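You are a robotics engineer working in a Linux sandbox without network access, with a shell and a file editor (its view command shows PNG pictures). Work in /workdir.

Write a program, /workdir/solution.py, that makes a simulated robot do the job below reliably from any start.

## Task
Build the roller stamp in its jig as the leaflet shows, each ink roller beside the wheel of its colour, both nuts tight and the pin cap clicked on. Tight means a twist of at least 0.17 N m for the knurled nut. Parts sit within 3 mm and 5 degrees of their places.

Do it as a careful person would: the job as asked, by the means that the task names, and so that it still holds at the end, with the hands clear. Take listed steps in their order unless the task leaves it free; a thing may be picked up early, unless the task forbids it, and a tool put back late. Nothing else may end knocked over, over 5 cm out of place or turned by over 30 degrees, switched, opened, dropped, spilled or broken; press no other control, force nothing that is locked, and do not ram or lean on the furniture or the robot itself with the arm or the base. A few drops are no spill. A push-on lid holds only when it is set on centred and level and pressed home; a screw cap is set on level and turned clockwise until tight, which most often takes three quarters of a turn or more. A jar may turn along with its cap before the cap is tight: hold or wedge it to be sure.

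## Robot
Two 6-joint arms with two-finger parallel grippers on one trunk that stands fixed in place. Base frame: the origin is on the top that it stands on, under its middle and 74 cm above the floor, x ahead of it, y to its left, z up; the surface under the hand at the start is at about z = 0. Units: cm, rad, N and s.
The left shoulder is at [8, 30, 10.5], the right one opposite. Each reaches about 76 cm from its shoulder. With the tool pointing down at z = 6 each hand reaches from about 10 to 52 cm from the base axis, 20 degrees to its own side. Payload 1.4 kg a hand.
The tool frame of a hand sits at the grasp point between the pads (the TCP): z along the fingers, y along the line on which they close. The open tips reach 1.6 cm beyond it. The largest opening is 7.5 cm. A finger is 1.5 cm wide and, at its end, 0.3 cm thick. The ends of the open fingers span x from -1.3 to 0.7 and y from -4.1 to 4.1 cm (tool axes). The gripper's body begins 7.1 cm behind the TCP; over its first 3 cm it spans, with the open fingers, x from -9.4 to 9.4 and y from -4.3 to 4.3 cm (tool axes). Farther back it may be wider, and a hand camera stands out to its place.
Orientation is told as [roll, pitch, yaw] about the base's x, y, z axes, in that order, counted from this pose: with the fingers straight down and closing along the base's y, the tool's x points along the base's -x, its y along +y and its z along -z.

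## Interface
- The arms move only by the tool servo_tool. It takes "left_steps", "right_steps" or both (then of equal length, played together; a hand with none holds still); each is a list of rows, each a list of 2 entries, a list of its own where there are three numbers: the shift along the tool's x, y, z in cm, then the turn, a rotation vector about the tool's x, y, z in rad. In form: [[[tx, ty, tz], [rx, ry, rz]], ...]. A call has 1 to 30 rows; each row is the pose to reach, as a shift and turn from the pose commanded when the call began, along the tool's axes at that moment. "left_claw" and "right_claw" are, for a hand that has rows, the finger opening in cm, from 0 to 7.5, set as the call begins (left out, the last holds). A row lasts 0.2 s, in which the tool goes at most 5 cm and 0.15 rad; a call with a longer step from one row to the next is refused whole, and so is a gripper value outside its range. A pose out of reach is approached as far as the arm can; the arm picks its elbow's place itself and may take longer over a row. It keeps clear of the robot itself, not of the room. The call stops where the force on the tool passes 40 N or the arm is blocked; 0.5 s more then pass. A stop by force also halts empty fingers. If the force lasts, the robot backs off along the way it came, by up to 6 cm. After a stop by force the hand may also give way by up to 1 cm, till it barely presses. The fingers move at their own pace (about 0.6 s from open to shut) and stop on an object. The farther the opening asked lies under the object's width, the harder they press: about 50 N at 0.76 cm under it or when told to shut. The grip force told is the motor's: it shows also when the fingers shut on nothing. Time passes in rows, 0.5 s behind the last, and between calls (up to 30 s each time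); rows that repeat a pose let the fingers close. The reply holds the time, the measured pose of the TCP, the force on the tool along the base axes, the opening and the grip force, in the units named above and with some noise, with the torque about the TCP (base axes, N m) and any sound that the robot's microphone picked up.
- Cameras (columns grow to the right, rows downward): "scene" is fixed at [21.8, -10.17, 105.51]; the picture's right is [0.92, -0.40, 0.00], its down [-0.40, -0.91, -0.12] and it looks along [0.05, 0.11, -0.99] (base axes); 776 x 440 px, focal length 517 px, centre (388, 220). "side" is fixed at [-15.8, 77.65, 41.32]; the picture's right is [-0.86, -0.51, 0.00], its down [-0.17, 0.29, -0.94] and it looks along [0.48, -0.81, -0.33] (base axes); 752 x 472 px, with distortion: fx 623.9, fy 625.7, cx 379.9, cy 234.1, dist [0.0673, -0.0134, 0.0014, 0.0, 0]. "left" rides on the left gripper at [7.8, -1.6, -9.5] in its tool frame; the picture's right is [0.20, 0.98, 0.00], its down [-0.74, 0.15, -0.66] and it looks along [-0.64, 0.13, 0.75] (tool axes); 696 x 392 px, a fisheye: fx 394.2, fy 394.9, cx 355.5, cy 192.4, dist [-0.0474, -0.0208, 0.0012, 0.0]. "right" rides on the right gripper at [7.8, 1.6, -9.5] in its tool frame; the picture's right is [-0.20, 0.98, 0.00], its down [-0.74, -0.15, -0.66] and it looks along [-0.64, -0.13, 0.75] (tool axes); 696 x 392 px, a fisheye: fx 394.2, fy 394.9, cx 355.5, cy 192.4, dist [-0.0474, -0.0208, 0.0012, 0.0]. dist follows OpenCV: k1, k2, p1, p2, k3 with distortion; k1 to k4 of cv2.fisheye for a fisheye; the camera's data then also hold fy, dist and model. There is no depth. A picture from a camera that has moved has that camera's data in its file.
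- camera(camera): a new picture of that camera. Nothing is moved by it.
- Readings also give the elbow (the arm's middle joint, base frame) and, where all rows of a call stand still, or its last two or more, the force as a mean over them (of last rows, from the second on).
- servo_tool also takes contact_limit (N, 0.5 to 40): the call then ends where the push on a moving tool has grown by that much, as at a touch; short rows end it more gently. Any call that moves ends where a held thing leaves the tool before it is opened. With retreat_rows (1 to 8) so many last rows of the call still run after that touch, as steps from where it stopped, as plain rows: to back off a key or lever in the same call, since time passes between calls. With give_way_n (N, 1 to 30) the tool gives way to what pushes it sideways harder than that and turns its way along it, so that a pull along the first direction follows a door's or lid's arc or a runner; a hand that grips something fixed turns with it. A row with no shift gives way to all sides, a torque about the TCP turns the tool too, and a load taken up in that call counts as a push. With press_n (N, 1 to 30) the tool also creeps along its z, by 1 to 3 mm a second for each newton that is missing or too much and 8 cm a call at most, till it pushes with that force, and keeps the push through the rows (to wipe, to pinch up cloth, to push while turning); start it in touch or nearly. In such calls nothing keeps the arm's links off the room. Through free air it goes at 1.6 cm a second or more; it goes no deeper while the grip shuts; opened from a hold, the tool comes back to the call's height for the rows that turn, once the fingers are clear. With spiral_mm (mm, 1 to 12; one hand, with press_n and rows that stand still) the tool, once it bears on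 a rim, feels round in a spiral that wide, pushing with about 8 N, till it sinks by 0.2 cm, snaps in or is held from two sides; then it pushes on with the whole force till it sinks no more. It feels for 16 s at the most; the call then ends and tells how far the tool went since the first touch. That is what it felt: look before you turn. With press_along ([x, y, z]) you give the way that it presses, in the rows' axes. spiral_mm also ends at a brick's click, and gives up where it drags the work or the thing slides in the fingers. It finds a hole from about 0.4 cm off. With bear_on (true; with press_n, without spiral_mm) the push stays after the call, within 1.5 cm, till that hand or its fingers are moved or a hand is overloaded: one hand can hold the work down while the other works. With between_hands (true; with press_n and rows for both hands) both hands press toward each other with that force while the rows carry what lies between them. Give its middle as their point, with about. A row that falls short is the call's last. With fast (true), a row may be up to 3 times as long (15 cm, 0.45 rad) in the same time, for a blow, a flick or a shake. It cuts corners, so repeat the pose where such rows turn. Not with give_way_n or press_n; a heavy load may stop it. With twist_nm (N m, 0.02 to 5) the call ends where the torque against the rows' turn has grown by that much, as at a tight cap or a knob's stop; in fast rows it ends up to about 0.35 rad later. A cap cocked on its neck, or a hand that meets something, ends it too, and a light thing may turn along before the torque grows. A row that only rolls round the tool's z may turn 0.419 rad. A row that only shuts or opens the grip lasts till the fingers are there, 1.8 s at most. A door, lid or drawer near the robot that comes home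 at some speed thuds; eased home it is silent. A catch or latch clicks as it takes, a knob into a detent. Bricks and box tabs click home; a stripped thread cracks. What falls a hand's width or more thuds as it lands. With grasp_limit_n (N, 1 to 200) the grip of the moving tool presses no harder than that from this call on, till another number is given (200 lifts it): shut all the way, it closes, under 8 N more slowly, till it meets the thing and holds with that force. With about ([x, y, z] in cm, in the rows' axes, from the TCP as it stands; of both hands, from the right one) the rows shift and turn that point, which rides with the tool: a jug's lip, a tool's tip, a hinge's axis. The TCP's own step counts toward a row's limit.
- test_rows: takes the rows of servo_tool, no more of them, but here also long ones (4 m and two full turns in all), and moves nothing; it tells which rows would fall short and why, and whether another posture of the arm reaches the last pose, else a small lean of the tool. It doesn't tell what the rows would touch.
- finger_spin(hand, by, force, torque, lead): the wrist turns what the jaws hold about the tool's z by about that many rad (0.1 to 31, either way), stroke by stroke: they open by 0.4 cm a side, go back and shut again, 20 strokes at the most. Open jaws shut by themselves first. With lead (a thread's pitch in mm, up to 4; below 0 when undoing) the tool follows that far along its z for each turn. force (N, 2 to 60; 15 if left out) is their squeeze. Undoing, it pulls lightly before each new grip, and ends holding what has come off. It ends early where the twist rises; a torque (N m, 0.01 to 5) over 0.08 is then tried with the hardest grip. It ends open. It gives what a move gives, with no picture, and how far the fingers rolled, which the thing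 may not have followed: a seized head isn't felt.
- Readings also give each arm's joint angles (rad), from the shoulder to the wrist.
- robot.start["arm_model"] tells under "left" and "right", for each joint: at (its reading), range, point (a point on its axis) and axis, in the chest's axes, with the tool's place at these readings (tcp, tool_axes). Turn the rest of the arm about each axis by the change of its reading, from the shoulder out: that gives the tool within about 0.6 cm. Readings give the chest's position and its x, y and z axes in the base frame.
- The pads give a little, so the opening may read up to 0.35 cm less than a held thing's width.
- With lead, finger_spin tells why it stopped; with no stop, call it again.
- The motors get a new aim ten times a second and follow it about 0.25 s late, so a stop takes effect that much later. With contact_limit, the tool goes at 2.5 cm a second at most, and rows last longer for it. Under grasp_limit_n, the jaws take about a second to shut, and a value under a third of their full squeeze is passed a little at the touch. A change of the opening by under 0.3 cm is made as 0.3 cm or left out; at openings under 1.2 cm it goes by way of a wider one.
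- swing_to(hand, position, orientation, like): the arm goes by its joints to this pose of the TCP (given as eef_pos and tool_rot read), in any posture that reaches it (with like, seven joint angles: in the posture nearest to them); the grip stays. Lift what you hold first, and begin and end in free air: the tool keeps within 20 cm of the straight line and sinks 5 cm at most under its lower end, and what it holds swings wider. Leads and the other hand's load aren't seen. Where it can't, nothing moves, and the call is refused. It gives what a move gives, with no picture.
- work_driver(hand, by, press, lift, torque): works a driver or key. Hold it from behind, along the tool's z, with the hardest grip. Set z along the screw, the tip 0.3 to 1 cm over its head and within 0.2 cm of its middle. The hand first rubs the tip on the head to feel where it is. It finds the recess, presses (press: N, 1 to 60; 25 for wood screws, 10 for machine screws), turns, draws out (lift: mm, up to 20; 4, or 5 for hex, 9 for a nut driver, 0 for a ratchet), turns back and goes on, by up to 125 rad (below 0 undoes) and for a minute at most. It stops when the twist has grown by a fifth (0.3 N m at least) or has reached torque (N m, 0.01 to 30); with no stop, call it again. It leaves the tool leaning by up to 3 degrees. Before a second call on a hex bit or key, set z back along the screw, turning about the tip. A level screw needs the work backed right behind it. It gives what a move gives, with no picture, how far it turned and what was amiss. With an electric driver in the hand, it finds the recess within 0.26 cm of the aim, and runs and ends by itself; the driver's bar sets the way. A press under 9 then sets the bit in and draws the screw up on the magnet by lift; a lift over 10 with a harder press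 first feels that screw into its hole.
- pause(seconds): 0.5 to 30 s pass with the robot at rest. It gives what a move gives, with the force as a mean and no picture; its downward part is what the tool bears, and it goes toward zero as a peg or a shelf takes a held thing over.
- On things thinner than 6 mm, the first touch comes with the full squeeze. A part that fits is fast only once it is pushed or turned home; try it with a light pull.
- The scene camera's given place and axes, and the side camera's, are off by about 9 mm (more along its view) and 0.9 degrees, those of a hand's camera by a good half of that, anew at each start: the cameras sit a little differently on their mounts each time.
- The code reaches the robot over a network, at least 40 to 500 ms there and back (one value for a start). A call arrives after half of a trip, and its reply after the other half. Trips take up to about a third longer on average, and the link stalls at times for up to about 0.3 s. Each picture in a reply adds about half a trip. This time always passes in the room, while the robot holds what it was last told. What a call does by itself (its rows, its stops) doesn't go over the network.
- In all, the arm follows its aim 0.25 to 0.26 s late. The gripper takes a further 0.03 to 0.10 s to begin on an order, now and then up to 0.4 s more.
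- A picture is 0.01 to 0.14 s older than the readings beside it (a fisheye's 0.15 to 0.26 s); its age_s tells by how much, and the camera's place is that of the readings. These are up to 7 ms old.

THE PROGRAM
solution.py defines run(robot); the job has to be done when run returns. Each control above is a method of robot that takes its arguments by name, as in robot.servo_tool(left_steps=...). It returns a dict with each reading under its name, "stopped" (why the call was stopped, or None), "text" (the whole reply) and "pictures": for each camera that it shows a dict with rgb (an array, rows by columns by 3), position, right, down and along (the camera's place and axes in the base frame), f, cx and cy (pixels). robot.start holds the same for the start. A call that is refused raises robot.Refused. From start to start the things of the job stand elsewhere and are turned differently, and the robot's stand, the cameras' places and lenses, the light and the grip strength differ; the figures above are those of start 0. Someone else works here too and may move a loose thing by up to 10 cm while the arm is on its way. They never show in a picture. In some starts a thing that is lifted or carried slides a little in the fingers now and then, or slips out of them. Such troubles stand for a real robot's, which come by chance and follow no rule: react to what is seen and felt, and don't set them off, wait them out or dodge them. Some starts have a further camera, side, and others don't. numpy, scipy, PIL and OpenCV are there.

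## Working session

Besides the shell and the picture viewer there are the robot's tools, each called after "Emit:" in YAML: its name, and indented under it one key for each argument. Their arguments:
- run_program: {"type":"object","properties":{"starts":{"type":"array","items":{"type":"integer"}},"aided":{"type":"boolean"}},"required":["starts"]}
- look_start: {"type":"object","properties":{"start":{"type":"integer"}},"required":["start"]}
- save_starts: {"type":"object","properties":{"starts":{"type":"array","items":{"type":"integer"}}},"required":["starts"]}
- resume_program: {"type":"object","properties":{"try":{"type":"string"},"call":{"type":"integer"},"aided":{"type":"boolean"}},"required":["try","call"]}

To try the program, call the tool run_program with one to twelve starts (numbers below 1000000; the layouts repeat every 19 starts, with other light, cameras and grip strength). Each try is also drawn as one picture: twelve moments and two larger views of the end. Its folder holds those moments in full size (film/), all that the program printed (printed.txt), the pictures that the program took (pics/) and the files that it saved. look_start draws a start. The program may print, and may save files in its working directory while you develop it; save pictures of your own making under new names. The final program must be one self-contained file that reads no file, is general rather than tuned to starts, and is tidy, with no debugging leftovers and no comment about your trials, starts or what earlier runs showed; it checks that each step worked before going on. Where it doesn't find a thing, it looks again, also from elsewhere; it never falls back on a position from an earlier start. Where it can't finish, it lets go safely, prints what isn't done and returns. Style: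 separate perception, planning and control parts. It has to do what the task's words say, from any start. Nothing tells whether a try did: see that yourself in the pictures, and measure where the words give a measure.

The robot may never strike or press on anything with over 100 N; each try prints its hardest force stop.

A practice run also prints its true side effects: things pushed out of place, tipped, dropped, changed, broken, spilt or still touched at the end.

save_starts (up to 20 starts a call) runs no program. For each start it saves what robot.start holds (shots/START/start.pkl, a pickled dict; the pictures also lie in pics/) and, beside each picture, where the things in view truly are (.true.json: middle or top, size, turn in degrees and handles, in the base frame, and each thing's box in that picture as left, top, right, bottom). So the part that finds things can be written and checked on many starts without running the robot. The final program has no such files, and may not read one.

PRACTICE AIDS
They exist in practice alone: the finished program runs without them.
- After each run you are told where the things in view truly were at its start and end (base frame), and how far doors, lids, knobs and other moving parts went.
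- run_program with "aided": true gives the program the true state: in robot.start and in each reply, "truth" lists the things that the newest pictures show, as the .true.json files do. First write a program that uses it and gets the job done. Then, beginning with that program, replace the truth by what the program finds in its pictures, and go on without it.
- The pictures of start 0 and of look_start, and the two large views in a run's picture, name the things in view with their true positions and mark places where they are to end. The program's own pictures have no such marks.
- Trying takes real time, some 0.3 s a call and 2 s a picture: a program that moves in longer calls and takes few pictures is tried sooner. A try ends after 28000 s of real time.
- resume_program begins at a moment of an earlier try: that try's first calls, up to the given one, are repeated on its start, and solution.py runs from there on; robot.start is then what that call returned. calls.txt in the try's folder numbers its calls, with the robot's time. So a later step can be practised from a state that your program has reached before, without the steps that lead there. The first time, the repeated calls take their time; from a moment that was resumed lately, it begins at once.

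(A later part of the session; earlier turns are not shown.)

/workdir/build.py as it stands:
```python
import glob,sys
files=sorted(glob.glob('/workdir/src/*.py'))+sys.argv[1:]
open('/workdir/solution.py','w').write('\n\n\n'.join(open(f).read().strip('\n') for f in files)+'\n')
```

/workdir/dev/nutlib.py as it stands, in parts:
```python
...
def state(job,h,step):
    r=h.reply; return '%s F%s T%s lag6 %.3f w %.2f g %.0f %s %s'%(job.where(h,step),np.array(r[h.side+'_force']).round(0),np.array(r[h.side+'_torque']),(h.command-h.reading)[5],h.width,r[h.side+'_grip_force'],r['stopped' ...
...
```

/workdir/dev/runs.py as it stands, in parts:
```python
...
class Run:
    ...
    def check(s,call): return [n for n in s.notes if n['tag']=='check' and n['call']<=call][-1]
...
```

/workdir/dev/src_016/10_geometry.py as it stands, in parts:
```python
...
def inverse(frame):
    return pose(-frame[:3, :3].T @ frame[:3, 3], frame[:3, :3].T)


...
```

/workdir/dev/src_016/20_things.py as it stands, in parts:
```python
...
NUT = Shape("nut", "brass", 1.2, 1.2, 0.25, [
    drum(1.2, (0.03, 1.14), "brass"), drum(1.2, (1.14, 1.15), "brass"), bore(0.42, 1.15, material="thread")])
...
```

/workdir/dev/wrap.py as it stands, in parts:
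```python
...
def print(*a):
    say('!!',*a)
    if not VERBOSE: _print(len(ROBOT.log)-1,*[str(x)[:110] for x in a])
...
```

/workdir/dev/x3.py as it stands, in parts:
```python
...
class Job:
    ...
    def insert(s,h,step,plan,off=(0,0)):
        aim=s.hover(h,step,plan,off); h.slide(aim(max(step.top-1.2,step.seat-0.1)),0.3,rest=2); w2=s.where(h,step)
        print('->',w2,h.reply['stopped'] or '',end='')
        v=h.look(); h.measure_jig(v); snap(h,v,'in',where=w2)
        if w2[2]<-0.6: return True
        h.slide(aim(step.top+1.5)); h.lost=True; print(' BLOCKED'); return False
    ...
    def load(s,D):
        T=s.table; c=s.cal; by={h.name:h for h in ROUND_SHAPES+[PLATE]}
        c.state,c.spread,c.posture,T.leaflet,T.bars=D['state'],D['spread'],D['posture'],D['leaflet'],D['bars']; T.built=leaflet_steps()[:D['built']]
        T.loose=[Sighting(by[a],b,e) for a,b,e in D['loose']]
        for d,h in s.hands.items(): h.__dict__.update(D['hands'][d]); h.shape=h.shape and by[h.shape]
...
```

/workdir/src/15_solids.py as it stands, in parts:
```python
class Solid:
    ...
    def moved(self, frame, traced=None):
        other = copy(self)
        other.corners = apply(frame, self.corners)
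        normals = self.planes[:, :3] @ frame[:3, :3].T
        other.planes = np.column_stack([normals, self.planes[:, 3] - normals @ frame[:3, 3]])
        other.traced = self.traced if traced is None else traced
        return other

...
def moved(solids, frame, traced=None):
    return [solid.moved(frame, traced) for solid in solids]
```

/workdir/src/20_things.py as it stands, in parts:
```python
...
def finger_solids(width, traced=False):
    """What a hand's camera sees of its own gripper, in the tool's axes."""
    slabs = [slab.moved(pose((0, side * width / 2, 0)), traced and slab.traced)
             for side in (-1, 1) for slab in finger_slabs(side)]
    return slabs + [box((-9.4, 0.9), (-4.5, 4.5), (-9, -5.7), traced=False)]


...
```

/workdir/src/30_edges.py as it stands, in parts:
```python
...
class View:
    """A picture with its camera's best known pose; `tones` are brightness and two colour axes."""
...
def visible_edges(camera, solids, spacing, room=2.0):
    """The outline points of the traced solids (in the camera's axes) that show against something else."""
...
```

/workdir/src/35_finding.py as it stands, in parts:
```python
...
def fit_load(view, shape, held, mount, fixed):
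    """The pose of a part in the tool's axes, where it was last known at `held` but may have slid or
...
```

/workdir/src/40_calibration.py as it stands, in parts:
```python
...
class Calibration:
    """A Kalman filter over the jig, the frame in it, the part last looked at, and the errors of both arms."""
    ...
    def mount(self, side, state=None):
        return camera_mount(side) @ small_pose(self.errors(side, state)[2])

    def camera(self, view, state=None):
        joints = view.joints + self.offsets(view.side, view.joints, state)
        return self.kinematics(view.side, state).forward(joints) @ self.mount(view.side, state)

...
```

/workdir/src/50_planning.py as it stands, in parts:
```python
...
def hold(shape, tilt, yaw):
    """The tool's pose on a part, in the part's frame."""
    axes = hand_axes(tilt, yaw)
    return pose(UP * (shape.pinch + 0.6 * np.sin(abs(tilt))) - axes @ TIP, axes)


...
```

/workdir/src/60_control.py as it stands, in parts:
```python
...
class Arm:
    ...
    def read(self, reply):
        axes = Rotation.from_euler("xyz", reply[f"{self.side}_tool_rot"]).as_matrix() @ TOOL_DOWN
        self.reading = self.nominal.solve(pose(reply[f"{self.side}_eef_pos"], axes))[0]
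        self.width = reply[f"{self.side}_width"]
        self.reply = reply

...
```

```bash
cd /workdir && cat dev/wrap.py && cat dev/calls.py && cat dev/mkresume.py && cat dev/lines.sh && ls runs | tail -30
```

```text
import pickle, time, sys, traceback, base64
np.set_printoptions(precision=2,suppress=True,linewidth=200)
BY={st.shape.name:st.shape for st in STEPS}
RESUME=globals().get('RESUME'); VERBOSE=globals().get('VERBOSE',False)
class Logged:
    def __init__(s,robot): s._r=robot; s.Refused=robot.Refused; s.start=robot.start; s.log=[('start',{},s._slim(robot.start))]; s.clock=0
    def _slim(s,r):
        r=dict(r); r['pictures']={c:{k:v for k,v in p.items() if k!='rgb'} for c,p in (r.get('pictures') or {}).items()}; return r
    def __getattr__(s,name):
        def call(**a):
            try: r=getattr(s._r,name)(**a)
            except s.Refused as e: s.log.append((name,a,{'refused':str(e)})); raise
            s.log.append((name,a,s._slim(r))); s.clock=r.get('clock',s.clock)
            if r.get('heard'): say('heard',r['heard'])
            if r.get('stopped'): say('STOP',r['stopped'])
            return r
        return call
NOTES=[]; LINES=[]
def note(tag,**k): NOTES.append(dict(tag=tag,call=len(ROBOT.log)-1,**k))
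def say(*a):
    LINES.append('%4d %5.0f '%(len(ROBOT.log)-1,ROBOT.clock)+' '.join('%.2f'%x if isinstance(x,float) else str(x) for x in a))
    if VERBOSE: sys.stdout.write(LINES[-1]+'\n')
_print=print
def print(*a):
    say('!!',*a)
    if not VERBOSE: _print(len(ROBOT.log)-1,*[str(x)[:110] for x in a])
def freeze(x):
    if isinstance(x,Shape): return ('__shape',x.name)
    if isinstance(x,tuple) and hasattr(x,'_fields'): return ('__nt',type(x).__name__,[freeze(y) for y in x])
    if isinstance(x,list): return [freeze(y) for y in x]
    if isinstance(x,dict): return {k:freeze(v) for k,v in x.items() if k not in ('robot','table','calibration','nominal','hands','reply','parked')}
    return x.copy() if isinstance(x,np.ndarray) else x
def thaw(x):
    if isinstance(x,tuple) and len(x) and isinstance(x[0],str) and x[0]=='__shape': return BY[x[1]]
    if isinstance(x,tuple) and len(x) and isinstance(x[0],str) and x[0]=='__nt': return globals()[x[1]](*[thaw(y) for y in x[2]])
    if isinstance(x,list): return [thaw(y) for y in x]
    if isinstance(x,dict): return {k:thaw(v) for k,v in x.items()}
    return x.copy() if isinstance(x,np.ndarray) else x
def parts_of(job): return [job,job.table,job.calibration,*job.hands.values()]
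def wrapper(owner,name):
    def deco(f):
        old=getattr(owner,name) if owner else globals()[name]
        def new(*a,**k): return f(old,*a,**k)
        setattr(owner,name,new) if owner else globals().__setitem__(name,new)
    return deco
@wrapper(Job,'__init__')
def _(old,s,robot):
    global JOB
    JOB=s; s.index=0
    if RESUME: robot.start=RESUME['start']
    old(s,robot)
    if RESUME:
        for o,d in zip(parts_of(s),RESUME['state']): o.__dict__.update(thaw(d))
        c=s.calibration
        if len(c.state)==75: c.state=np.insert(c.state,9,0); c.spread=np.insert(np.insert(c.spread,9,0,0),9,0,1)
@wrapper(Job,'tasks')
def _(old,s): return old(s)[s.index:globals().get('UNTIL')]
@wrapper(Job,'attempt')
def _(old,s,name,task,recover):
    if 'withdraw' in name: return old(s,name,task,recover)
    def noted():
        note('check',index=s.index,data=dict(start=ROBOT.start,state=[freeze(o.__dict__) for o in parts_of(s)])); say('==',s.index,name); task()
    r=old(s,name,noted,recover); s.index+=1; return r
@wrapper(None,'fit_outline')
def _(old,view,bodies,placing,size,fixed=()):
    fit=old(view,bodies,placing,size,fixed); kind=sys._getframe(2).f_code.co_name
    if kind=='attempt': kind='fit_load'
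    if kind=='match': kind=sys._getframe(3).f_code.co_name
    if kind!='find_plate':
        e=visible_edges(view.camera,[x for b,f in zip(bodies,placing(fit.x)) for x in moved(b,f)]+list(fixed),2.5); f,seen=find_edges(view,e,2.5) if len(e.points) else ([],[])
        note('fit',kind=kind,pixels=np.float16(e.pixels),found=np.float16(f),seen=np.array(seen),support=fit.support,count=fit.count,x=fit.x)
        say('   ',kind.split('_')[1],'%.2f/%d x2 %.0f'%(fit.support,fit.count,fit.x@fit.x),'LOW' if fit.support<0.65 else '')
    return fit
@wrapper(None,'presence')
def _(old,*a): r=old(*a); say('    presence',r and float(r)); return r
@wrapper(Table,'survey')
def _(old,s,view,solids):
    r=old(s,view,solids); note('survey',seen=freeze(r),pose=view.pose.copy())
    if not hasattr(view,'side') and len(s.built)>0:
        for p in r:
            if p.score>0.75 and all(apart(p.pose,q.pose)>1.5 for q in LAST): say('NEW',p.shape.name,p.pose[:2,3],p.score)
    if not hasattr(view,'side'): LAST[:]=s.loose
    else: say('    near',*['%s(%.1f,%.1f)%.0f'%(p.shape.name[:8],*p.pose[:2,3],100*p.score) for p in r[:5]])
    return r
LAST=[]
@wrapper(Hand,'take')
def _(old,s,pick):
    say('take',pick.part.shape.name,pick.side,'tilt',pick.tilt,'yaw',float(pick.yaw),pick.part.pose[:2,3],'score',float(pick.part.score),'cost',float(pick.cost)); return old(s,pick)
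@wrapper(Hand,'measure_load')
def _(old,s,view):
    h=s.held.copy(); old(s,view); d=s.held@inverse(h); say('    held shift',(s.held-h)[:3,3],'turn',rot_log(d[:3,:3]),'w',float(s.width))
@wrapper(Hand,'slide')
def _(old,s,tool,*a,**k):
    old(s,tool,*a,**k)
    if k.get('rest')!=0: say('    slide',sys._getframe(2).f_code.co_name,'err',(s.tool-tool)[:3,3],'z',float(s.tool[2,3]))
@wrapper(Hand,'land')
def _(old,s,tool,*a,**k):
    try: old(s,tool,*a,**k)
    finally:
        e=np.linalg.norm((s.tool-tool)[:3,3])
        if e>0.5: say('    land',sys._getframe(2).f_code.co_name,'err',(s.tool-tool)[:3,3])
@wrapper(Hand,'measure_jig')
def _(old,s,view,step=None):
    r=old(s,view,step)
    if step and r and step.shape in (NUT,CAP,PLATE): say('    height',float(s.calibration.state[9]-step.seat))
    return r
@wrapper(Hand,'hover')
def _(old,s,step,place,beside):
    old(s,step,place,beside); say('    hover',s.load_offset(step),'beside',beside,'release',float(place.release-step.seat))
@wrapper(Hand,'nudge')
def _(old,s,*a): r=old(s,*a); say('    nudge',float(r),'w',float(s.width)); return r
@wrapper(Hand,'set_down')
def _(old,s,way): say('set_down',way.part.pose[:2,3]); old(s,way)
_run=run
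def run(robot):
    global ROBOT
    ROBOT=Logged(robot)
    try: _run(ROBOT)
    except Exception: print(traceback.format_exc()[-110:]); say(traceback.format_exc()[-600:])
    finally:
        if not VERBOSE: pickle.dump((ROBOT.log,NOTES),open('log.pkl','wb')); open('lines.txt','w').write('\n'.join(LINES)+'\n')
import sys; sys.path.insert(0,'/workdir/dev')
from runs import *
R=Run(sys.argv[1])
for k in range(int(sys.argv[2]),int(sys.argv[3])+1):
    n,a,r=R.log[k]
    if n=='camera': print(k,'camera',a['camera']); continue
    s='left' if 'left_steps' in a or a.get('hand')=='left' else 'right'
    print(k,n[:5],s,len(a.get(s+'_steps',[])),'claw',a.get(s+'_claw'),r.get(s+'_eef_pos'),r.get(s+'_force'),'w',r.get(s+'_width'),r.get(s+'_grip_force'),r.get('heard') or '',r.get('stopped') or '')
import sys; sys.path.insert(0,'/workdir/dev')
from runs import *; import base64
R=Run(sys.argv[1]); n=R.check(int(sys.argv[2]))
open('/workdir/dev/resume_data.py','w').write('import pickle,base64\nRESUME=pickle.loads(base64.b64decode(%r))\n'%base64.b64encode(pickle.dumps(n['data'])).decode())
print(R.dir,'call',n['call'],'task',n['index'])
grep -vE "NEW|near" /workdir/runs/$1*/lines.txt | sed -n "/== $2 /,/== ${3:-99} /p" | cut -c1-130 | tr -s ' ' | awk '/nudge/{printf "%s ",$4; next}{print}'
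009_start15
010_start0
010_start1
010_start15
010_start2
011_start15
012_start15
013_start15
014_start15
015_start0
015_start18
016_start0
016_start1
016_start10
016_start11
016_start13
016_start14
016_start18
016_start2
016_start3
016_start5
016_start6
016_start8
017_start8
018_start8
019_start8
020_start3
021_start3
022_start3
023_start3
```

```bash
cd /workdir && ls runs/023*; tail -40 runs/023*/lines.txt | cut -c1-220; cat dev/runs.py
```

```text
calls.txt
film
film.png
lines.txt
log.pkl
pics
printed.txt
solution.py
  96  1441     nudge 0.09 w 2.29
 102  1456     nudge 0.29 w 2.33
 103  1457     nudge 0.34 w 2.33
 104  1458     nudge 0.35 w 2.33
 105  1460     nudge 0.37 w 2.33
 106  1461     nudge 0.32 w 2.33
 107  1462     nudge 0.26 w 2.33
 108  1464     nudge 0.25 w 2.29
 109  1465     nudge 0.13 w 2.29
 111  1472 STOP stopped in row 21 (right hand): the held thing left the tool; the commanded pose is now the measured one
 111  1472 !! tightening the nut: stopped in row 21 (right hand): the held thing left the tool; the commanded pose is now the measured one
 113  1478 heard thud
 115  1484 == 20 tightening the nut
 118  1491     jig 0.21/562 x2 0 LOW
 118  1491 !! tightening the nut: the stamp does not show as it should
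 120  1498 == 20 tightening the nut
 123  1504     jig 0.21/538 x2 1 LOW
 123  1504 !! tightening the nut: the stamp does not show as it should
 125  1511 == 20 tightening the nut
 128  1518     jig 0.21/545 x2 1 LOW
 128  1518 !! tightening the nut: the stamp does not show as it should
 130  1525 == 20 tightening the nut
 133  1532     jig 0.20/567 x2 1 LOW
 133  1532 !! tightening the nut: the stamp does not show as it should
 135  1538 == 20 tightening the nut
 138  1545     jig 0.23/505 x2 1 LOW
 138  1545 !! tightening the nut: the stamp does not show as it should
 140  1552 == 20 tightening the nut
 143  1559     jig 0.21/548 x2 1 LOW
 143  1559 !! tightening the nut: the stamp does not show as it should
 145  1566 == 20 tightening the nut
 148  1572     jig 0.22/537 x2 1 LOW
 148  1572 !! tightening the nut: the stamp does not show as it should
 150  1579 == 20 tightening the nut
 153  1586     jig 0.21/557 x2 1 LOW
 153  1586 !! tightening the nut: the stamp does not show as it should
 155  1593 == 20 tightening the nut
 158  1600     jig 0.21/545 x2 1 LOW
 158  1600 !! tightening the nut: the stamp does not show as it should
 160  1607 !! Not done: tightening the nut, mounting the pin cap, clicking on the pin cap
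import glob,pickle,cv2,numpy as np,sys,os
class Run:
    def __init__(s,name):
        s.dir=sorted(glob.glob(f'/workdir/runs/{name}*'),key=len)[0]; s.log,s.notes=pickle.load(open(s.dir+'/log.pkl','rb'))
        files=[x for x in sorted(glob.glob(s.dir+'/pics/*.png'),key=lambda x:int(x.split('/')[-1].split('_')[0])) if '/000_' not in x]
        s.files=dict(zip([i for i,l in enumerate(s.log) if l[0]=='camera'],files))
    def rgb(s,call): return cv2.imread(s.files[call])[:,:,::-1].copy()
    def picture(s,call): p=dict(list(s.log[call][2]['pictures'].values())[0]); p['rgb']=s.rgb(call); return p
    def check(s,call): return [n for n in s.notes if n['tag']=='check' and n['call']<=call][-1]
    def drawn(s,call,scale=1,crop=None):
        im=cv2.resize(s.rgb(call),None,fx=scale,fy=scale,interpolation=cv2.INTER_CUBIC)
        for n in s.notes:
            if n['tag']=='fit' and n['call']==call:
                for p,a,se in zip(n['pixels'].astype(float),n['found'],n['seen']):
                    u=np.round((p+0.5)*scale-0.5).astype(int); im[u[1]:u[1]+1+(scale>2),u[0]:u[0]+1+(scale>2)]=(0,255,0) if se and abs(a)<0.9 else (255,160,0) if se else (255,0,0)
        if crop: x,y,h=crop; im=np.ascontiguousarray(im[int(max(y-h,0)*scale):int((y+h)*scale),int(max(x-h,0)*scale):int((x+h)*scale)])
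        cv2.putText(im,str(call),(5,18),0,0.6,(255,0,255),2); return im
```

```bash
cd /workdir && cat > dev/joints.py <<'EOF'
import sys; sys.path.insert(0,'/workdir/dev')
from runs import *
np.set_printoptions(precision=3,suppress=True,linewidth=220,floatmode='fixed')
R=Run(sys.argv[1]); last=None
for k in range(int(sys.argv[2]),int(sys.argv[3])+1):
    n,a,r=R.log[k]
    if n=='camera': print(k,'camera'); continue
    s='left' if 'left_steps' in a or a.get('hand')=='left' else 'right'
    q=np.array(r.get(s+'_joint angles'))[[0,1,3,4,5,6]]
    print(k,len(a.get(s+'_steps',[])),a.get(s+'_claw'),a.get('grasp_limit_n',''),np.array(r.get(s+'_eef_pos')).round(2).tolist(),'dq',np.round((q-(q if last is None else last))*1000).astype(int),'F',r.get(s+'_force'),'T',r.get(s+'_torque'),'w',r.get(s+'_width'),r.get(s+'_grip_force'),r.get('heard') or '')
    last=q
print(q)
EOF
python dev/joints.py 023_start3 92 112; grep -n nudge runs/020_start3/lines.txt | tail -12 | cut -c1-100
```

```text
92 21 None  [32.8, -1.99, 14.08] dq [0 0 0 0 0 0] F [-3.4, -4.8, -0.5] T [0.08, 0.0, 0.13] w 2.33 12.5 
93 1 3.5999999999999996  [32.91, -2.04, 14.1] dq [ 0  2 -1  2  8 10] F [-2.8, -5.5, -3.5] T [0.06, 0.01, 0.08] w 3.63 0.1 
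94 23 None  [34.21, -2.2, 14.28] dq [  -79   -31    43   -79  -611 -2489] F [-5.7, -3.9, -3.8] T [-0.02, -0.07, -0.08] w 3.63 0.0 
95 1 0.0 50 [34.13, -2.26, 14.25] dq [-2  2 -3  9 -1 -7] F [-7.1, -3.8, 0.4] T [0.06, -0.09, -0.05] w 2.29 53.7 
96 4 None  [33.92, -2.13, 14.42] dq [ 11 -16  15 -28  14  75] F [6.6, 3.5, 2.6] T [0.05, 0.02, 0.09] w 2.29 52.7 
97 1 0.0 10 [33.92, -2.13, 14.4] dq [ 0  0  0 -2  1  6] F [4.2, 2.6, 0.8] T [0.04, 0.03, 0.08] w 2.36 13.1 
98 21 None  [33.37, -2.31, 14.1] dq [  64   42  -52   89  615 2399] F [-3.4, -7.4, 0.5] T [0.06, 0.03, 0.08] w 2.33 7.2 
99 1 3.5999999999999996  [33.29, -2.02, 14.13] dq [ 7  7 -9  5  2 18] F [-4.0, -6.3, -3.0] T [0.03, -0.03, 0.11] w 3.6 0.1 
100 23 None  [34.4, -2.14, 14.33] dq [  -83   -28    37   -71  -632 -2489] F [-4.7, -2.5, -1.3] T [-0.02, -0.03, -0.07] w 3.6 0.1 
101 1 0.0 50 [34.26, -2.27, 14.27] dq [ 0  0  0 10  0 -7] F [-5.3, -2.6, -0.1] T [-0.08, -0.11, -0.1] w 2.33 53.1 
102 4 None  [33.86, -2.15, 14.42] dq [ 12 -21  26 -28  12  56] F [6.1, 2.9, 3.0] T [0.02, 0.06, 0.29] w 2.33 53.6 
103 3 None  [33.88, -2.16, 14.42] dq [ 1 -2  0 -7  7 31] F [6.4, 2.2, 3.3] T [0.02, 0.04, 0.34] w 2.33 53.4 
104 4 None  [34.03, -2.37, 14.41] dq [ -6  -9  16 -14   0  26] F [2.7, 2.6, 1.9] T [-0.01, 0.05, 0.35] w 2.33 52.8 
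105 3 None  [34.01, -2.37, 14.42] dq [ 0  0  0 -5  3 32] F [5.5, 2.8, 1.7] T [0.0, 0.07, 0.37] w 2.33 53.5 
106 3 None  [33.99, -2.4, 14.41] dq [ 0  0  2 -5  6 37] F [5.1, 4.9, 2.9] T [-0.01, 0.02, 0.32] w 2.33 53.1 
107 4 None  [33.69, -2.2, 14.41] dq [ 10  -7   8 -14  12  38] F [5.0, 2.1, 2.1] T [-0.04, 0.07, 0.26] w 2.33 52.8 
108 4 None  [33.87, -2.38, 14.43] dq [-7 -1  2 -7  2 35] F [5.4, 4.6, 3.4] T [0.02, 0.09, 0.25] w 2.29 52.7 
109 3 None  [33.87, -2.36, 14.44] dq [  0  -4   5 -10   3  38] F [4.1, 3.6, 3.4] T [0.02, 0.08, 0.13] w 2.29 53.0 
110 1 0.0 10 [33.84, -2.38, 14.42] dq [  0  -9  14 -16   2  12] F [1.0, 1.9, 0.5] T [0.05, 0.1, 0.06] w 2.33 13.1 
111 21 None  [33.44, -2.75, 14.28] dq [  66   74 -110  183  604 2191] F [0.4, -0.6, 0.6] T [-0.01, 0.01, 0.0] w 0.0 7.9 
112 1 3.0  [33.52, -2.81, 14.3] dq [-1  0  2 -2  3  0] F [-1.8, -3.0, -1.0] T [0.0, -0.04, -0.01] w 3.01 0.0 
[0.812 0.386 1.274 1.354 1.890 1.262]
18:  83  1167     nudge 0.09 w 2.26
19:  89  1181     nudge 0.11 w 2.33
20:  95  1195     nudge 0.22 w 2.33
21:  96  1197     nudge 0.26 w 2.33
22:  97  1198     nudge 0.23 w 2.33
23:  98  1199     nudge 0.28 w 2.33
24:  99  1200     nudge 0.31 w 2.33
25: 100  1201     nudge 0.32 w 2.33
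26: 101  1203     nudge 0.34 w 2.33
27: 102  1204     nudge 0.31 w 2.33
28: 103  1205     nudge 0.37 w 2.33
29: 104  1206     nudge 0.40 w 2.33
```

View /workdir/runs/023_start3/film.png

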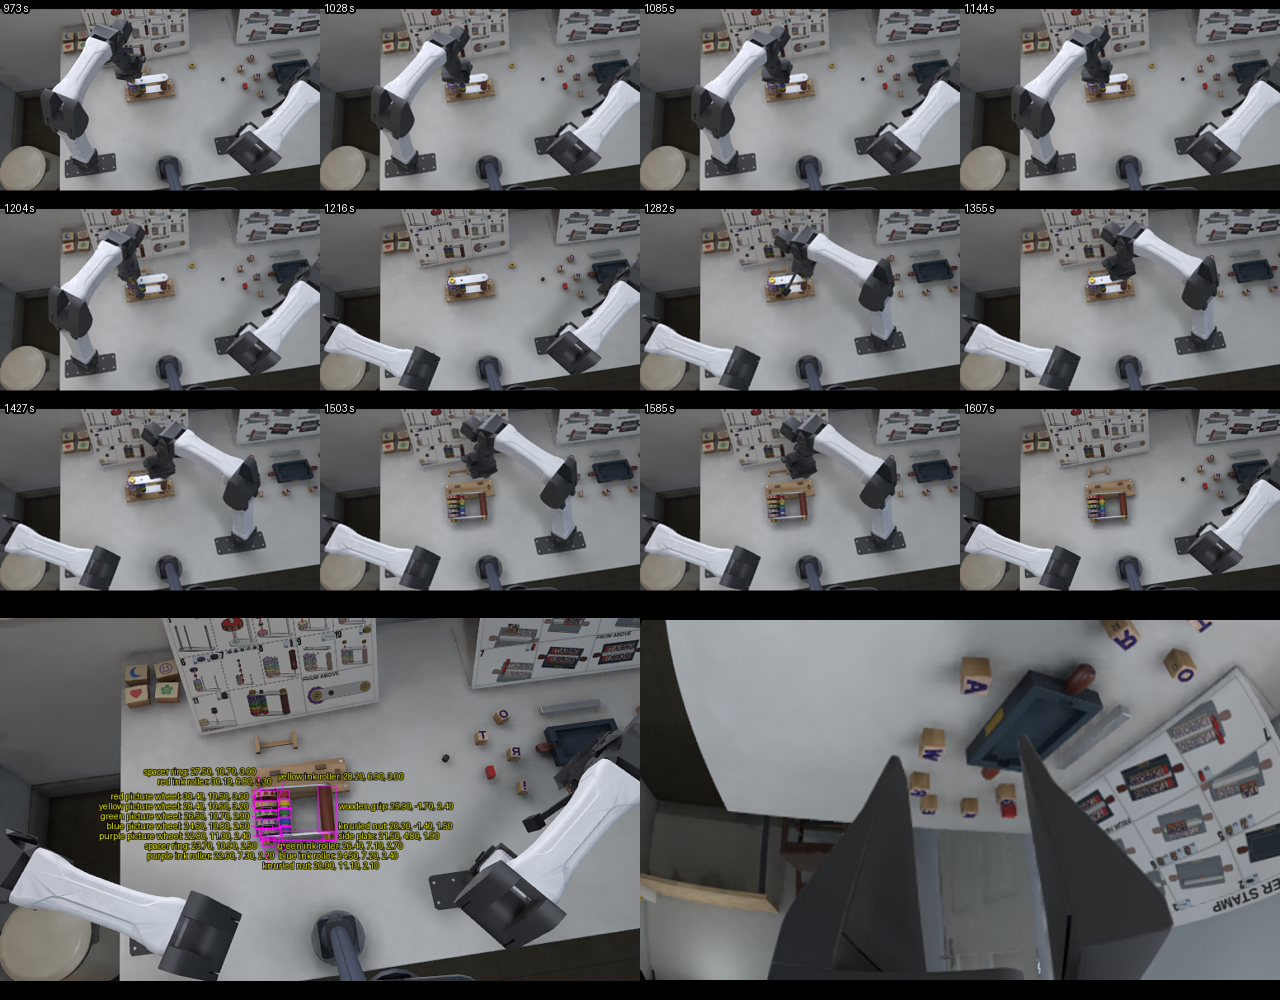

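```bash
cd /workdir && head -5 runs/023_start3/calls.txt | cut -c1-200; grep -n "^ *75[0-9]" runs/023_start3/calls.txt | cut -c1-160; cat > solution.py <<'EOF'
def run(robot):
    for c in ("right", "side", "scene"):
        try:
            robot.camera(camera=c)
        except Exception as e:
            print(c, e)
EOF
```

```text
1 6.4 s servo_tool
2 7.2 s swing_to
3 13.6 s servo_tool
4 14.4 s swing_to
5 14.5 s camera
750:750 1459.7 s servo_tool
751:751 1460.9 s servo_tool
752:752 1462.3 s servo_tool
753:753 1463.7 s servo_tool
754:754 1464.9 s servo_tool
755:755 1466.2 s servo_tool
756:756 1472.1 s servo_tool
757:757 1473.1 s servo_tool
758:758 1477.9 s servo_tool
759:759 1483.3 s servo_tool
```

Emit:
resume_program:
  try: "runs/023_start3"
  call: 754

```text
start 3: the program ran to its end; ended at 1465 s after 3 calls; force stops 0; side effects: roller nut2 is still touched; picture: runs/024_start3/film.png
truly, at the start (base frame, cm): red picture wheel middle [23.1, 6.8, 0.6], turned -33.0 degrees; red ink roller middle [20.7, -20.5, 1.0], turned -92.0 degrees; yellow picture wheel middle [43.9, 19.2, 0.6], turned -94.0 degrees; spacer ring middle [22.3, -6.0, 0.4], turned 150.0 degrees; yellow ink roller middle [29.9, -24.9, 1.0], turned 25.0 degrees; green picture wheel middle [12.3, 15.4, 0.6], turned 171.0 degrees; spacer ring middle [22.5, 21.5, 0.4], turned -90.0 degrees; green ink roller middle [35.4, -13.9, 1.0], turned -109.0 degrees; blue picture wheel middle [40.0, 27.1, 0.6], turned 19.0 degrees; spacer ring middle [31.6, 34.8, 0.4], turned -103.0 degrees; blue ink roller middle [16.1, -3.9, 1.0], turned -53.0 degrees; purple picture wheel middle [31.6, 25.8, 0.6], turned -112.0 degrees; spacer ring middle [38.9, -26.0, 0.4], turned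 164.0 degrees; purple ink roller middle [26.2, -1.7, 1.0], turned 81.0 degrees; wooden grip middle [26.8, -18.9, 4.8], turned 143.0 degrees; side plate middle [44.0, 7.0, 1.3], turned -90.0 degrees
truly, at the end (base frame, cm): red picture wheel middle [34.1, 9.3, 2.5], turned -54.0 degrees; red ink roller middle [34.0, 5.6, 2.6], turned 9.0 degrees; yellow picture wheel middle [34.1, 9.3, 4.4], turned 155.0 degrees; yellow ink roller middle [34.1, 5.6, 4.5], turned 29.0 degrees; green picture wheel middle [34.1, 9.3, 6.3], turned 141.0 degrees; green ink roller middle [34.1, 5.6, 6.4], turned -106.0 degrees; blue picture wheel middle [34.1, 9.3, 8.2], turned -52.0 degrees; blue ink roller middle [34.1, 5.7, 8.3], turned -73.0 degrees; purple picture wheel middle [34.2, 9.3, 10.1], turned 178.0 degrees; purple ink roller middle [34.1, 5.7, 10.2], turned 72.0 degrees; wooden grip middle [33.9, -3.2, 6.4], turned 148.0 degrees; side plate middle [34.0, 3.1, 11.3], turned -91.0 degrees; knurled nut middle [34.1, 9.3, 12.2], turned 57.0 degrees; knurled nut middle [33.9, -3.2, 12.2], turned 89.0 degrees; pin cap middle [34.5, -29.7, 0.7], turned -116.0 degrees; roller frame middle [34.0, 3.1, 6.8], turned -91.0 degrees
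```

```bash
cd /workdir && ls runs/024_start3/pics && cat runs/024_start3/printed.txt
```

```text
819_right.json
819_right.png
820_side.json
820_side.png
821_scene.json
821_scene.png
```

```bash
cd /workdir && python -c "
import cv2,numpy as np
a=cv2.imread('runs/024_start3/pics/819_right.png'); b=cv2.imread('runs/024_start3/pics/820_side.png')
a=cv2.resize(a[100:340,220:500],None,fx=2.5,fy=2.5,interpolation=cv2.INTER_CUBIC)
b=cv2.resize(b,None,fx=600/b.shape[0],fy=600/b.shape[0])
cv2.imwrite('/tmp/a.png',np.hstack([a,b]))"
```

```text
(no output)
```

View /tmp/a.png

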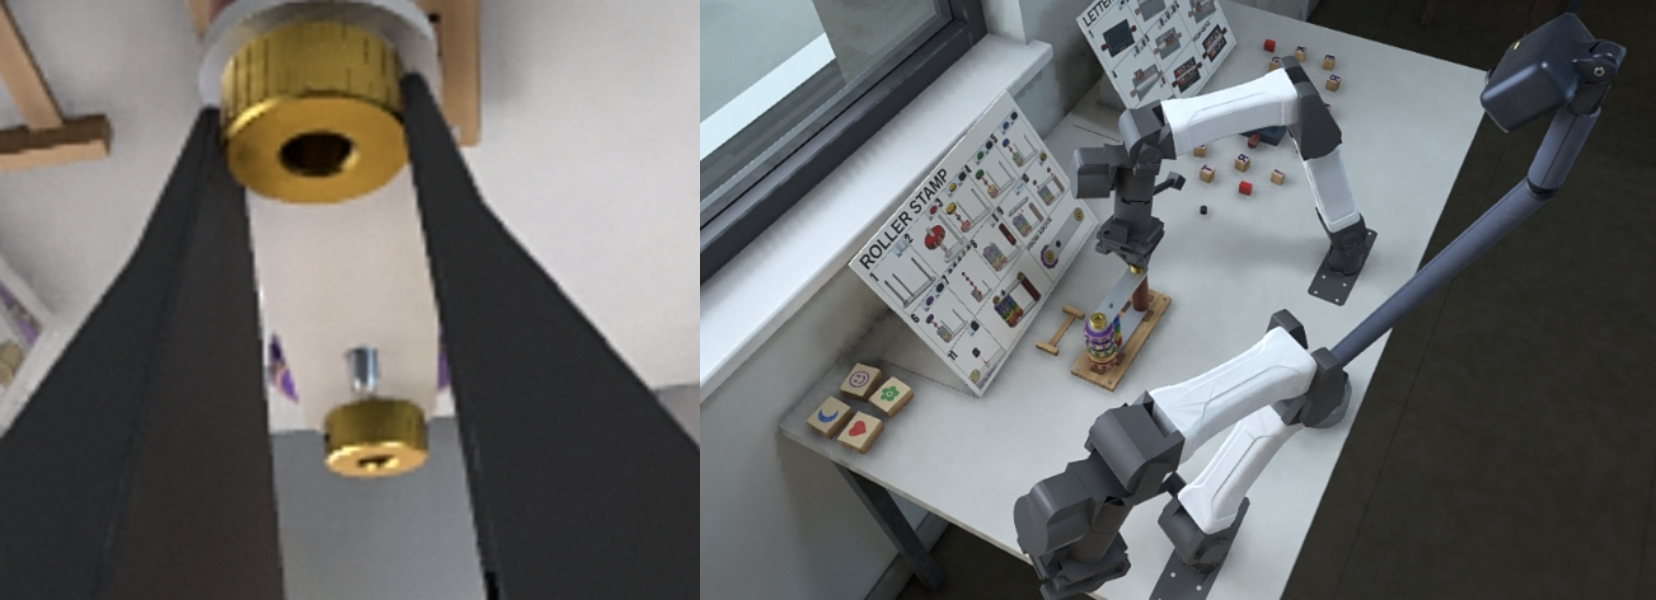

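```bash
cd /workdir && python build.py && cat > /tmp/m.py <<'EOF'
import sys,json; sys.path.insert(0,'/workdir/dev'); sys.path.insert(0,'/workdir')
from runs import *
exec(open('/workdir/solution.py').read())
np.set_printoptions(precision=2,suppress=True,linewidth=200)
R=Run('023_start3'); n=R.check(109); cal=Calibration(n['data']['start']); cal.state=n['data']['state'][2]['state']
print(n['call'], cal.state[:10])
f=sys.argv[1]
p=json.load(open(f+'.json')); p['rgb']=cv2.imread(f+'.png')[:,:,::-1].copy()
v=View(p); mount=cal.mount('right')
im=cv2.resize(p['rgb'],None,fx=3,fy=3,interpolation=cv2.INTER_CUBIC)
held=inverse(hold(NUT,0.32,0))
def draw(solids,col):
    e=visible_edges(v.camera,solids,1.5)
    for q in e.pixels: cv2.circle(im,tuple(int(x) for x in (q+.5)*3),1,col,-1)
fing=moved(finger_solids(2.33,True),inverse(mount))
draw(fing+moved(NUT.solids,inverse(mount)@held),(255,0,0))
h,s=fit_load(v,NUT,held,mount,moved(finger_solids(2.33),inverse(mount)))
print(s,'planned',held[:3,3],'fit',h[:3,3], 'in nut axes',(inverse(held)@h)[:3,3])
draw(moved(finger_solids(2.33),inverse(mount))+moved(NUT.solids,inverse(mount)@h),(0,255,0))
cv2.imwrite('/tmp/a.png',im[200:900,700:1500,::-1])
EOF
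python /tmp/m.py runs/024_start3/pics/819_right; grep -vE "NEW|near" runs/023_start3/lines.txt | sed -n 1,40p | cut -c1-150; grep -n "def fit_load" -A32 src/35_finding.py
```

```text
30 [33.53  2.15 -0.02 -0.06  0.07  0.   -0.   -6.26  0.   12.26]
0.6915887850467289 planned [0.26 0.   2.  ] fit [ 0.48 -0.01  2.12] in nut axes [-0.17 -0.01 -0.19]
   0     0 == 19 mounting the nut
   3  1216 take nut right tilt 0.32 yaw 0.35 [ 42.79 -18.37] score 0.93 cost 5.02
   6  1223     part 0.69/104 x2 0 
   9  1226     part 0.70/115 x2 0 
  12  1231     slide take err [0.06 0.09 0.16] z 2.14
  15  1235     slide take err [0.16 0.02 0.09] z 5.07
  16  1235     load 0.72/87 x2 1 
  16  1235     held shift [ 0.12 -0.02  0.05] turn [ 0. -0. -0.] w 2.33
  19  1242     load 0.73/104 x2 0 
  19  1242     held shift [-0.   -0.   -0.01] turn [ 0.   -0.01 -0.  ] w 2.33
  19  1242     jig 0.59/372 x2 3 LOW
  23  1247     hover [-0.02 -0.    0.27] beside (0, 0, 0) release 0.00
  24  1248     slide thread err [-0.17 -0.15  0.14] z 14.12
  28  1256     slide mount err [0.06 0.07 0.16] z 15.61
  29  1256     jig 0.81/279 x2 8 
  29  1256     height 0.66
  30  1258     presence 0.66
  30  1258 == 20 tightening the nut
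  34  1268     jig 0.67/526 x2 7 
  34  1268     height 0.60
  37  1273     slide straddle err [0.09 0.08 0.21] z 13.84
  38  1275     nudge 0.09 w 4.19
  72  1383     nudge 0.13 w 2.29
  78  1398     nudge 0.12 w 2.26
  84  1412     nudge 0.13 w 2.26
  90  1426     nudge 0.10 w 2.29
  96  1441     nudge 0.09 w 2.29
 102  1456     nudge 0.29 w 2.33
 103  1457     nudge 0.34 w 2.33
 104  1458     nudge 0.35 w 2.33
 105  1460     nudge 0.37 w 2.33
 106  1461     nudge 0.32 w 2.33
 107  1462     nudge 0.26 w 2.33
 108  1464     nudge 0.25 w 2.29
 109  1465     nudge 0.13 w 2.29
 111  1472 STOP stopped in row 21 (right hand): the held thing left the tool; the commanded pose is now the measured one
 111  1472 !! tightening the nut: stopped in row 21 (right hand): the held thing left the tool; the commanded pose is now the measured one
 113  1478 heard thud
 115  1484 == 20 tightening the nut
 118  1491     jig 0.21/562 x2 0 LOW
215:def fit_load(view, shape, held, mount, fixed):
216-    """The pose of a part in the tool's axes, where it was last known at `held` but may have slid or
217-    swung since, and how well the picture supports that."""
218-    pinch, down = pose((0, 0, TIP[2] - 0.5)), -held[:3, 2]
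219-
220-    def attempt(drop, spread):
221-        def at(x):
222-            return pinch @ small_pose(x * spread) @ inverse(pinch) @ shifted(held, down * drop)
223-
224-        fit = fit_outline(view, [shape.solids], lambda x: [inverse(mount) @ at(x)], 6, fixed)
225-        return at(fit.x), fit.support
226-
227-    near = attempt(0.0, [0.15, 0.04, 0.12, 0.008, 0.03, 0.008])
228-    if near[1] > 0.65:
229-        return near
230-    far = [attempt(drop, [0.5, 0.04, 0.5, 0.015, 0.12, 0.015]) for drop in np.arange(0, shape.height - shape.pinch, 1.0)]
231-    best = max(far, key=lambda result: result[1])
232-    return best if best[1] > near[1] + 0.08 else near
```

View /tmp/a.png

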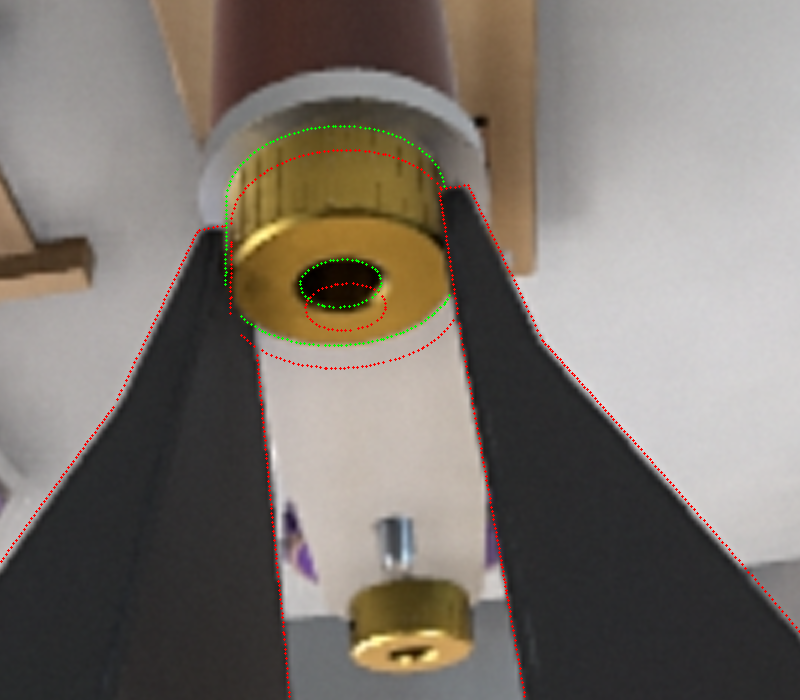

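```bash
cd /workdir && cat > /tmp/mk.py <<'EOF'
import sys; sys.path.insert(0,'/workdir/dev')
from runs import *
R=Run('023_start3')
rows=R.log[111][1]['right_steps']
open('/workdir/solution.py','w').write('''
import numpy as np
from scipy.spatial.transform import Rotation as Ro
ROWS=%r
def P(r):
    m=np.eye(4); m[:3,3]=r[0]; m[:3,:3]=Ro.from_rotvec(r[1]).as_matrix(); return m
def run(robot):
    last=np.eye(4)
    for k in range(0,21,3):
        ms=[np.linalg.inv(last)@P(r) for r in ROWS[k:k+3]]
        r=robot.servo_tool(right_steps=[[m[:3,3].tolist(),Ro.from_matrix(m[:3,:3]).as_rotvec().tolist()] for m in ms])
        last=last@ms[-1]
        print(k,r['right_eef_pos'],r['right_torque'],r['right_width'],r['right_grip_force'],r['stopped'])
        robot.camera(camera='right')
        if r['stopped']: break
'''%rows)
EOF
python /tmp/mk.py
```

```text
(no output)
```

Emit:
resume_program:
  try: "runs/023_start3"
  call: 755

```text
start 3: the program ran to its end; ended at 1476 s after 14 calls; force stops 0; side effects: roller nut2 is still touched; picture: runs/025_start3/film.png
truly, at the start (base frame, cm): red picture wheel middle [23.1, 6.8, 0.6], turned -33.0 degrees; red ink roller middle [20.7, -20.5, 1.0], turned -92.0 degrees; yellow picture wheel middle [43.9, 19.2, 0.6], turned -94.0 degrees; spacer ring middle [22.3, -6.0, 0.4], turned 150.0 degrees; yellow ink roller middle [29.9, -24.9, 1.0], turned 25.0 degrees; green picture wheel middle [12.3, 15.4, 0.6], turned 171.0 degrees; spacer ring middle [22.5, 21.5, 0.4], turned -90.0 degrees; green ink roller middle [35.4, -13.9, 1.0], turned -109.0 degrees; blue picture wheel middle [40.0, 27.1, 0.6], turned 19.0 degrees; spacer ring middle [31.6, 34.8, 0.4], turned -103.0 degrees; blue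 ink roller middle [16.1, -3.9, 1.0], turned -53.0 degrees; purple picture wheel middle [31.6, 25.8, 0.6], turned -112.0 degrees; spacer ring middle [38.9, -26.0, 0.4], turned 164.0 degrees; purple ink roller middle [26.2, -1.7, 1.0], turned 81.0 degrees; wooden grip middle [26.8, -18.9, 4.8], turned 143.0 degrees; side plate middle [44.0, 7.0, 1.3], turned -90.0 degrees
truly, at the end (base frame, cm): red picture wheel middle [34.0, 9.3, 2.7], turned -54.0 degrees; red ink roller middle [33.9, 5.6, 2.7], turned 9.0 degrees; yellow picture wheel middle [33.9, 9.3, 4.5], turned 155.0 degrees; yellow ink roller middle [33.8, 5.6, 4.6], turned 29.0 degrees; green picture wheel middle [33.7, 9.3, 6.4], turned 141.0 degrees; green ink roller middle [33.7, 5.6, 6.5], turned -106.0 degrees; blue picture wheel middle [33.6, 9.3, 8.3], turned -52.0 degrees; blue ink roller middle [33.5, 5.7, 8.4], turned -73.0 degrees; purple picture wheel middle [33.4, 9.3, 10.2], turned 178.0 degrees; purple ink roller middle [33.4, 5.7, 10.3], turned 73.0 degrees; wooden grip middle [33.5, -3.2, 6.5], turned 148.0 degrees; side plate middle [33.2, 3.1, 11.4], turned -91.0 degrees; knurled nut middle [33.2, 9.3, 12.3], turned 57.0 degrees; knurled nut middle [33.1, -3.2, 12.3], turned 89.0 degrees; pin cap middle [34.5, -29.7, 0.7], turned -116.0 degrees; roller frame middle [33.6, 3.1, 6.9], turned -91.0 degrees
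0 [33.6, -2.31, 14.46] [-0.02, 0.05, 0.26] 2.33 14.2 None
3 [33.49, -2.29, 14.49] [-0.04, 0.1, 0.11] 2.39 12.3 None
6 [33.46, -2.16, 14.49] [-0.01, 0.09, 0.21] 2.39 11.8 None
9 [33.62, -2.08, 14.33] [0.09, -0.04, 0.09] 2.33 8.9 None
12 [33.45, -2.16, 14.28] [0.12, 0.03, 0.24] 2.36 11.2 None
15 [33.62, -2.3, 14.23] [0.09, -0.03, 0.12] 2.26 5.7 None
18 [33.66, -2.89, 14.29] [-0.01, 0.04, 0.02] 0.0 41.4 stopped in row 3 (right hand): the held thing left the tool; the commanded pose is now the measured one
```

```bash
cd /workdir && python -c "
import cv2,numpy as np,glob
fs=sorted(glob.glob('runs/025_start3/pics/*right.png'))
fs=['runs/024_start3/pics/819_right.png']+fs
ims=[cv2.resize(cv2.imread(f)[70:260,260:460],None,fx=2,fy=2,interpolation=cv2.INTER_CUBIC) for f in fs]
cv2.imwrite('/tmp/a.png',np.vstack([np.hstack(ims[:4]),np.hstack(ims[4:8])]))"
```

```text
(no output)
```

View /tmp/a.png

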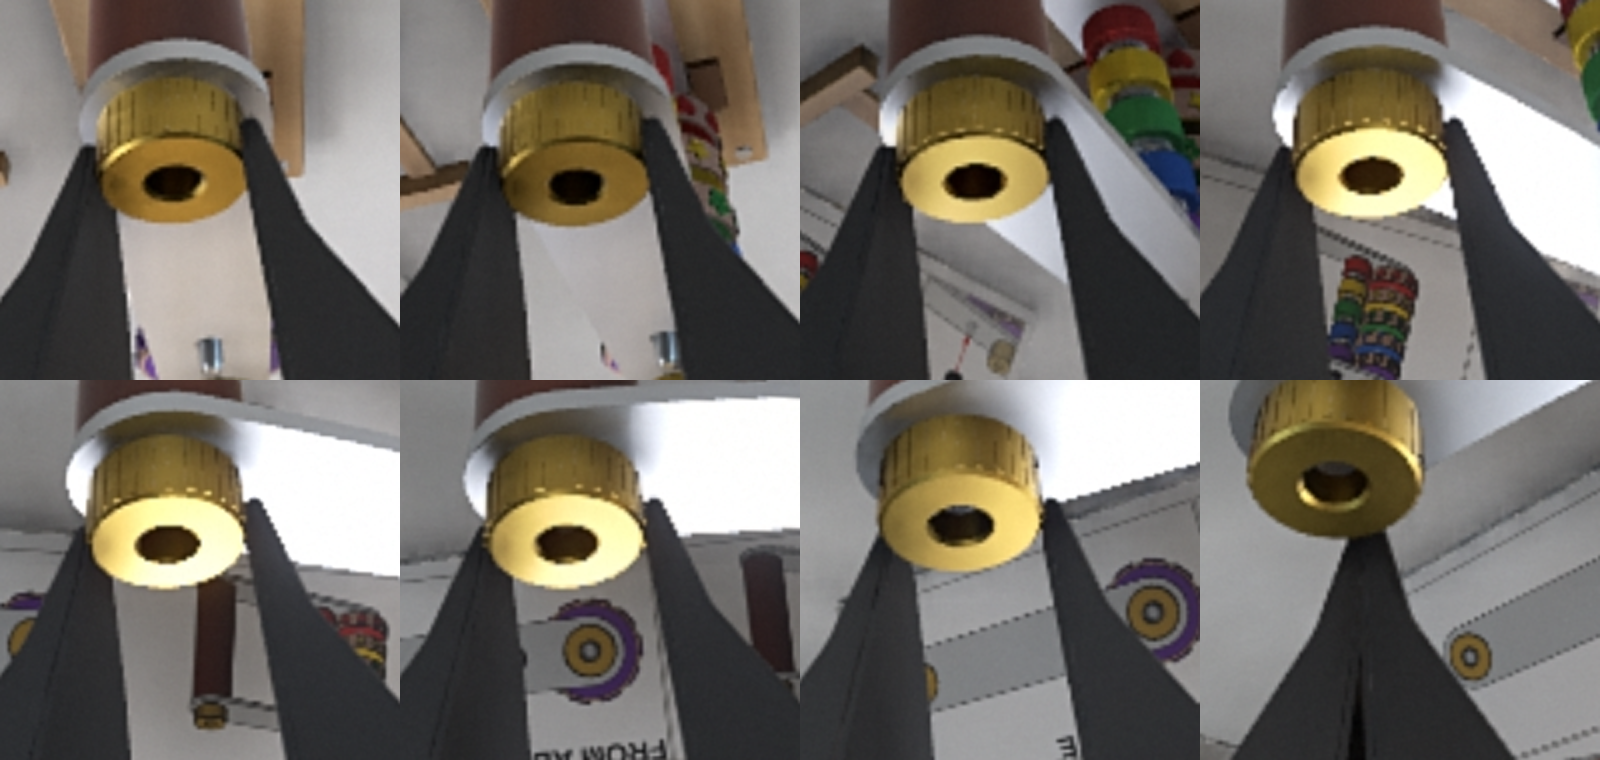

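```bash
cd /workdir && cat dev/sub.py; python - <<'EOF'
import sys; sys.path.insert(0,'/workdir/dev')
from runs import *
for d in sorted(glob.glob('runs/016_*')):
    R=Run(d.split('/')[1]); out={}
    for n,a,r in R.log:
        if a.get('grasp_limit_n')==200:
            s='left' if 'left_steps' in a else 'right'; out.setdefault(s,[]).append(r[s+'_grip_force'])
    print(d,{s:(min(v),max(v)) for s,v in out.items()})
EOF
```

```text
def sub(f,a,b,n=1):
    import glob
    f=glob.glob('/workdir/src/'+f+'*')[0]
    s=open(f).read(); assert s.count(a)>=1,(f,a); assert n==0 or s.count(a)==n,(f,a,s.count(a)); open(f,'w').write(s.replace(a,b))
def between(f,a,b,new):
    import glob
    f=glob.glob('/workdir/src/'+f+'*')[0]
    s=open(f).read(); i=s.index(a); j=s.index(b,i) if b else len(s); open(f,'w').write(s[:i]+new+s[j:])
runs/016_start0 {'left': (49.3, 50.1)}
runs/016_start1 {'left': (53.6, 54.7), 'right': (54.0, 54.2)}
runs/016_start10 {'left': (56.5, 57.2)}
runs/016_start11 {'left': (39.1, 55.5), 'right': (54.7, 55.3)}
runs/016_start13 {'left': (56.4, 57.4)}
runs/016_start14 {'left': (56.6, 57.3), 'right': (56.5, 57.5)}
runs/016_start18 {'left': (44.1, 58.4)}
runs/016_start2 {'left': (56.5, 57.2), 'right': (56.7, 57.2)}
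runs/016_start3 {'left': (52.5, 53.5), 'right': (52.6, 53.7)}
runs/016_start5 {'left': (51.7, 52.4), 'right': (51.7, 52.2)}
runs/016_start6 {'left': (49.5, 50.7), 'right': (49.4, 50.2)}
runs/016_start8 {'left': (53.5, 54.3)}
```

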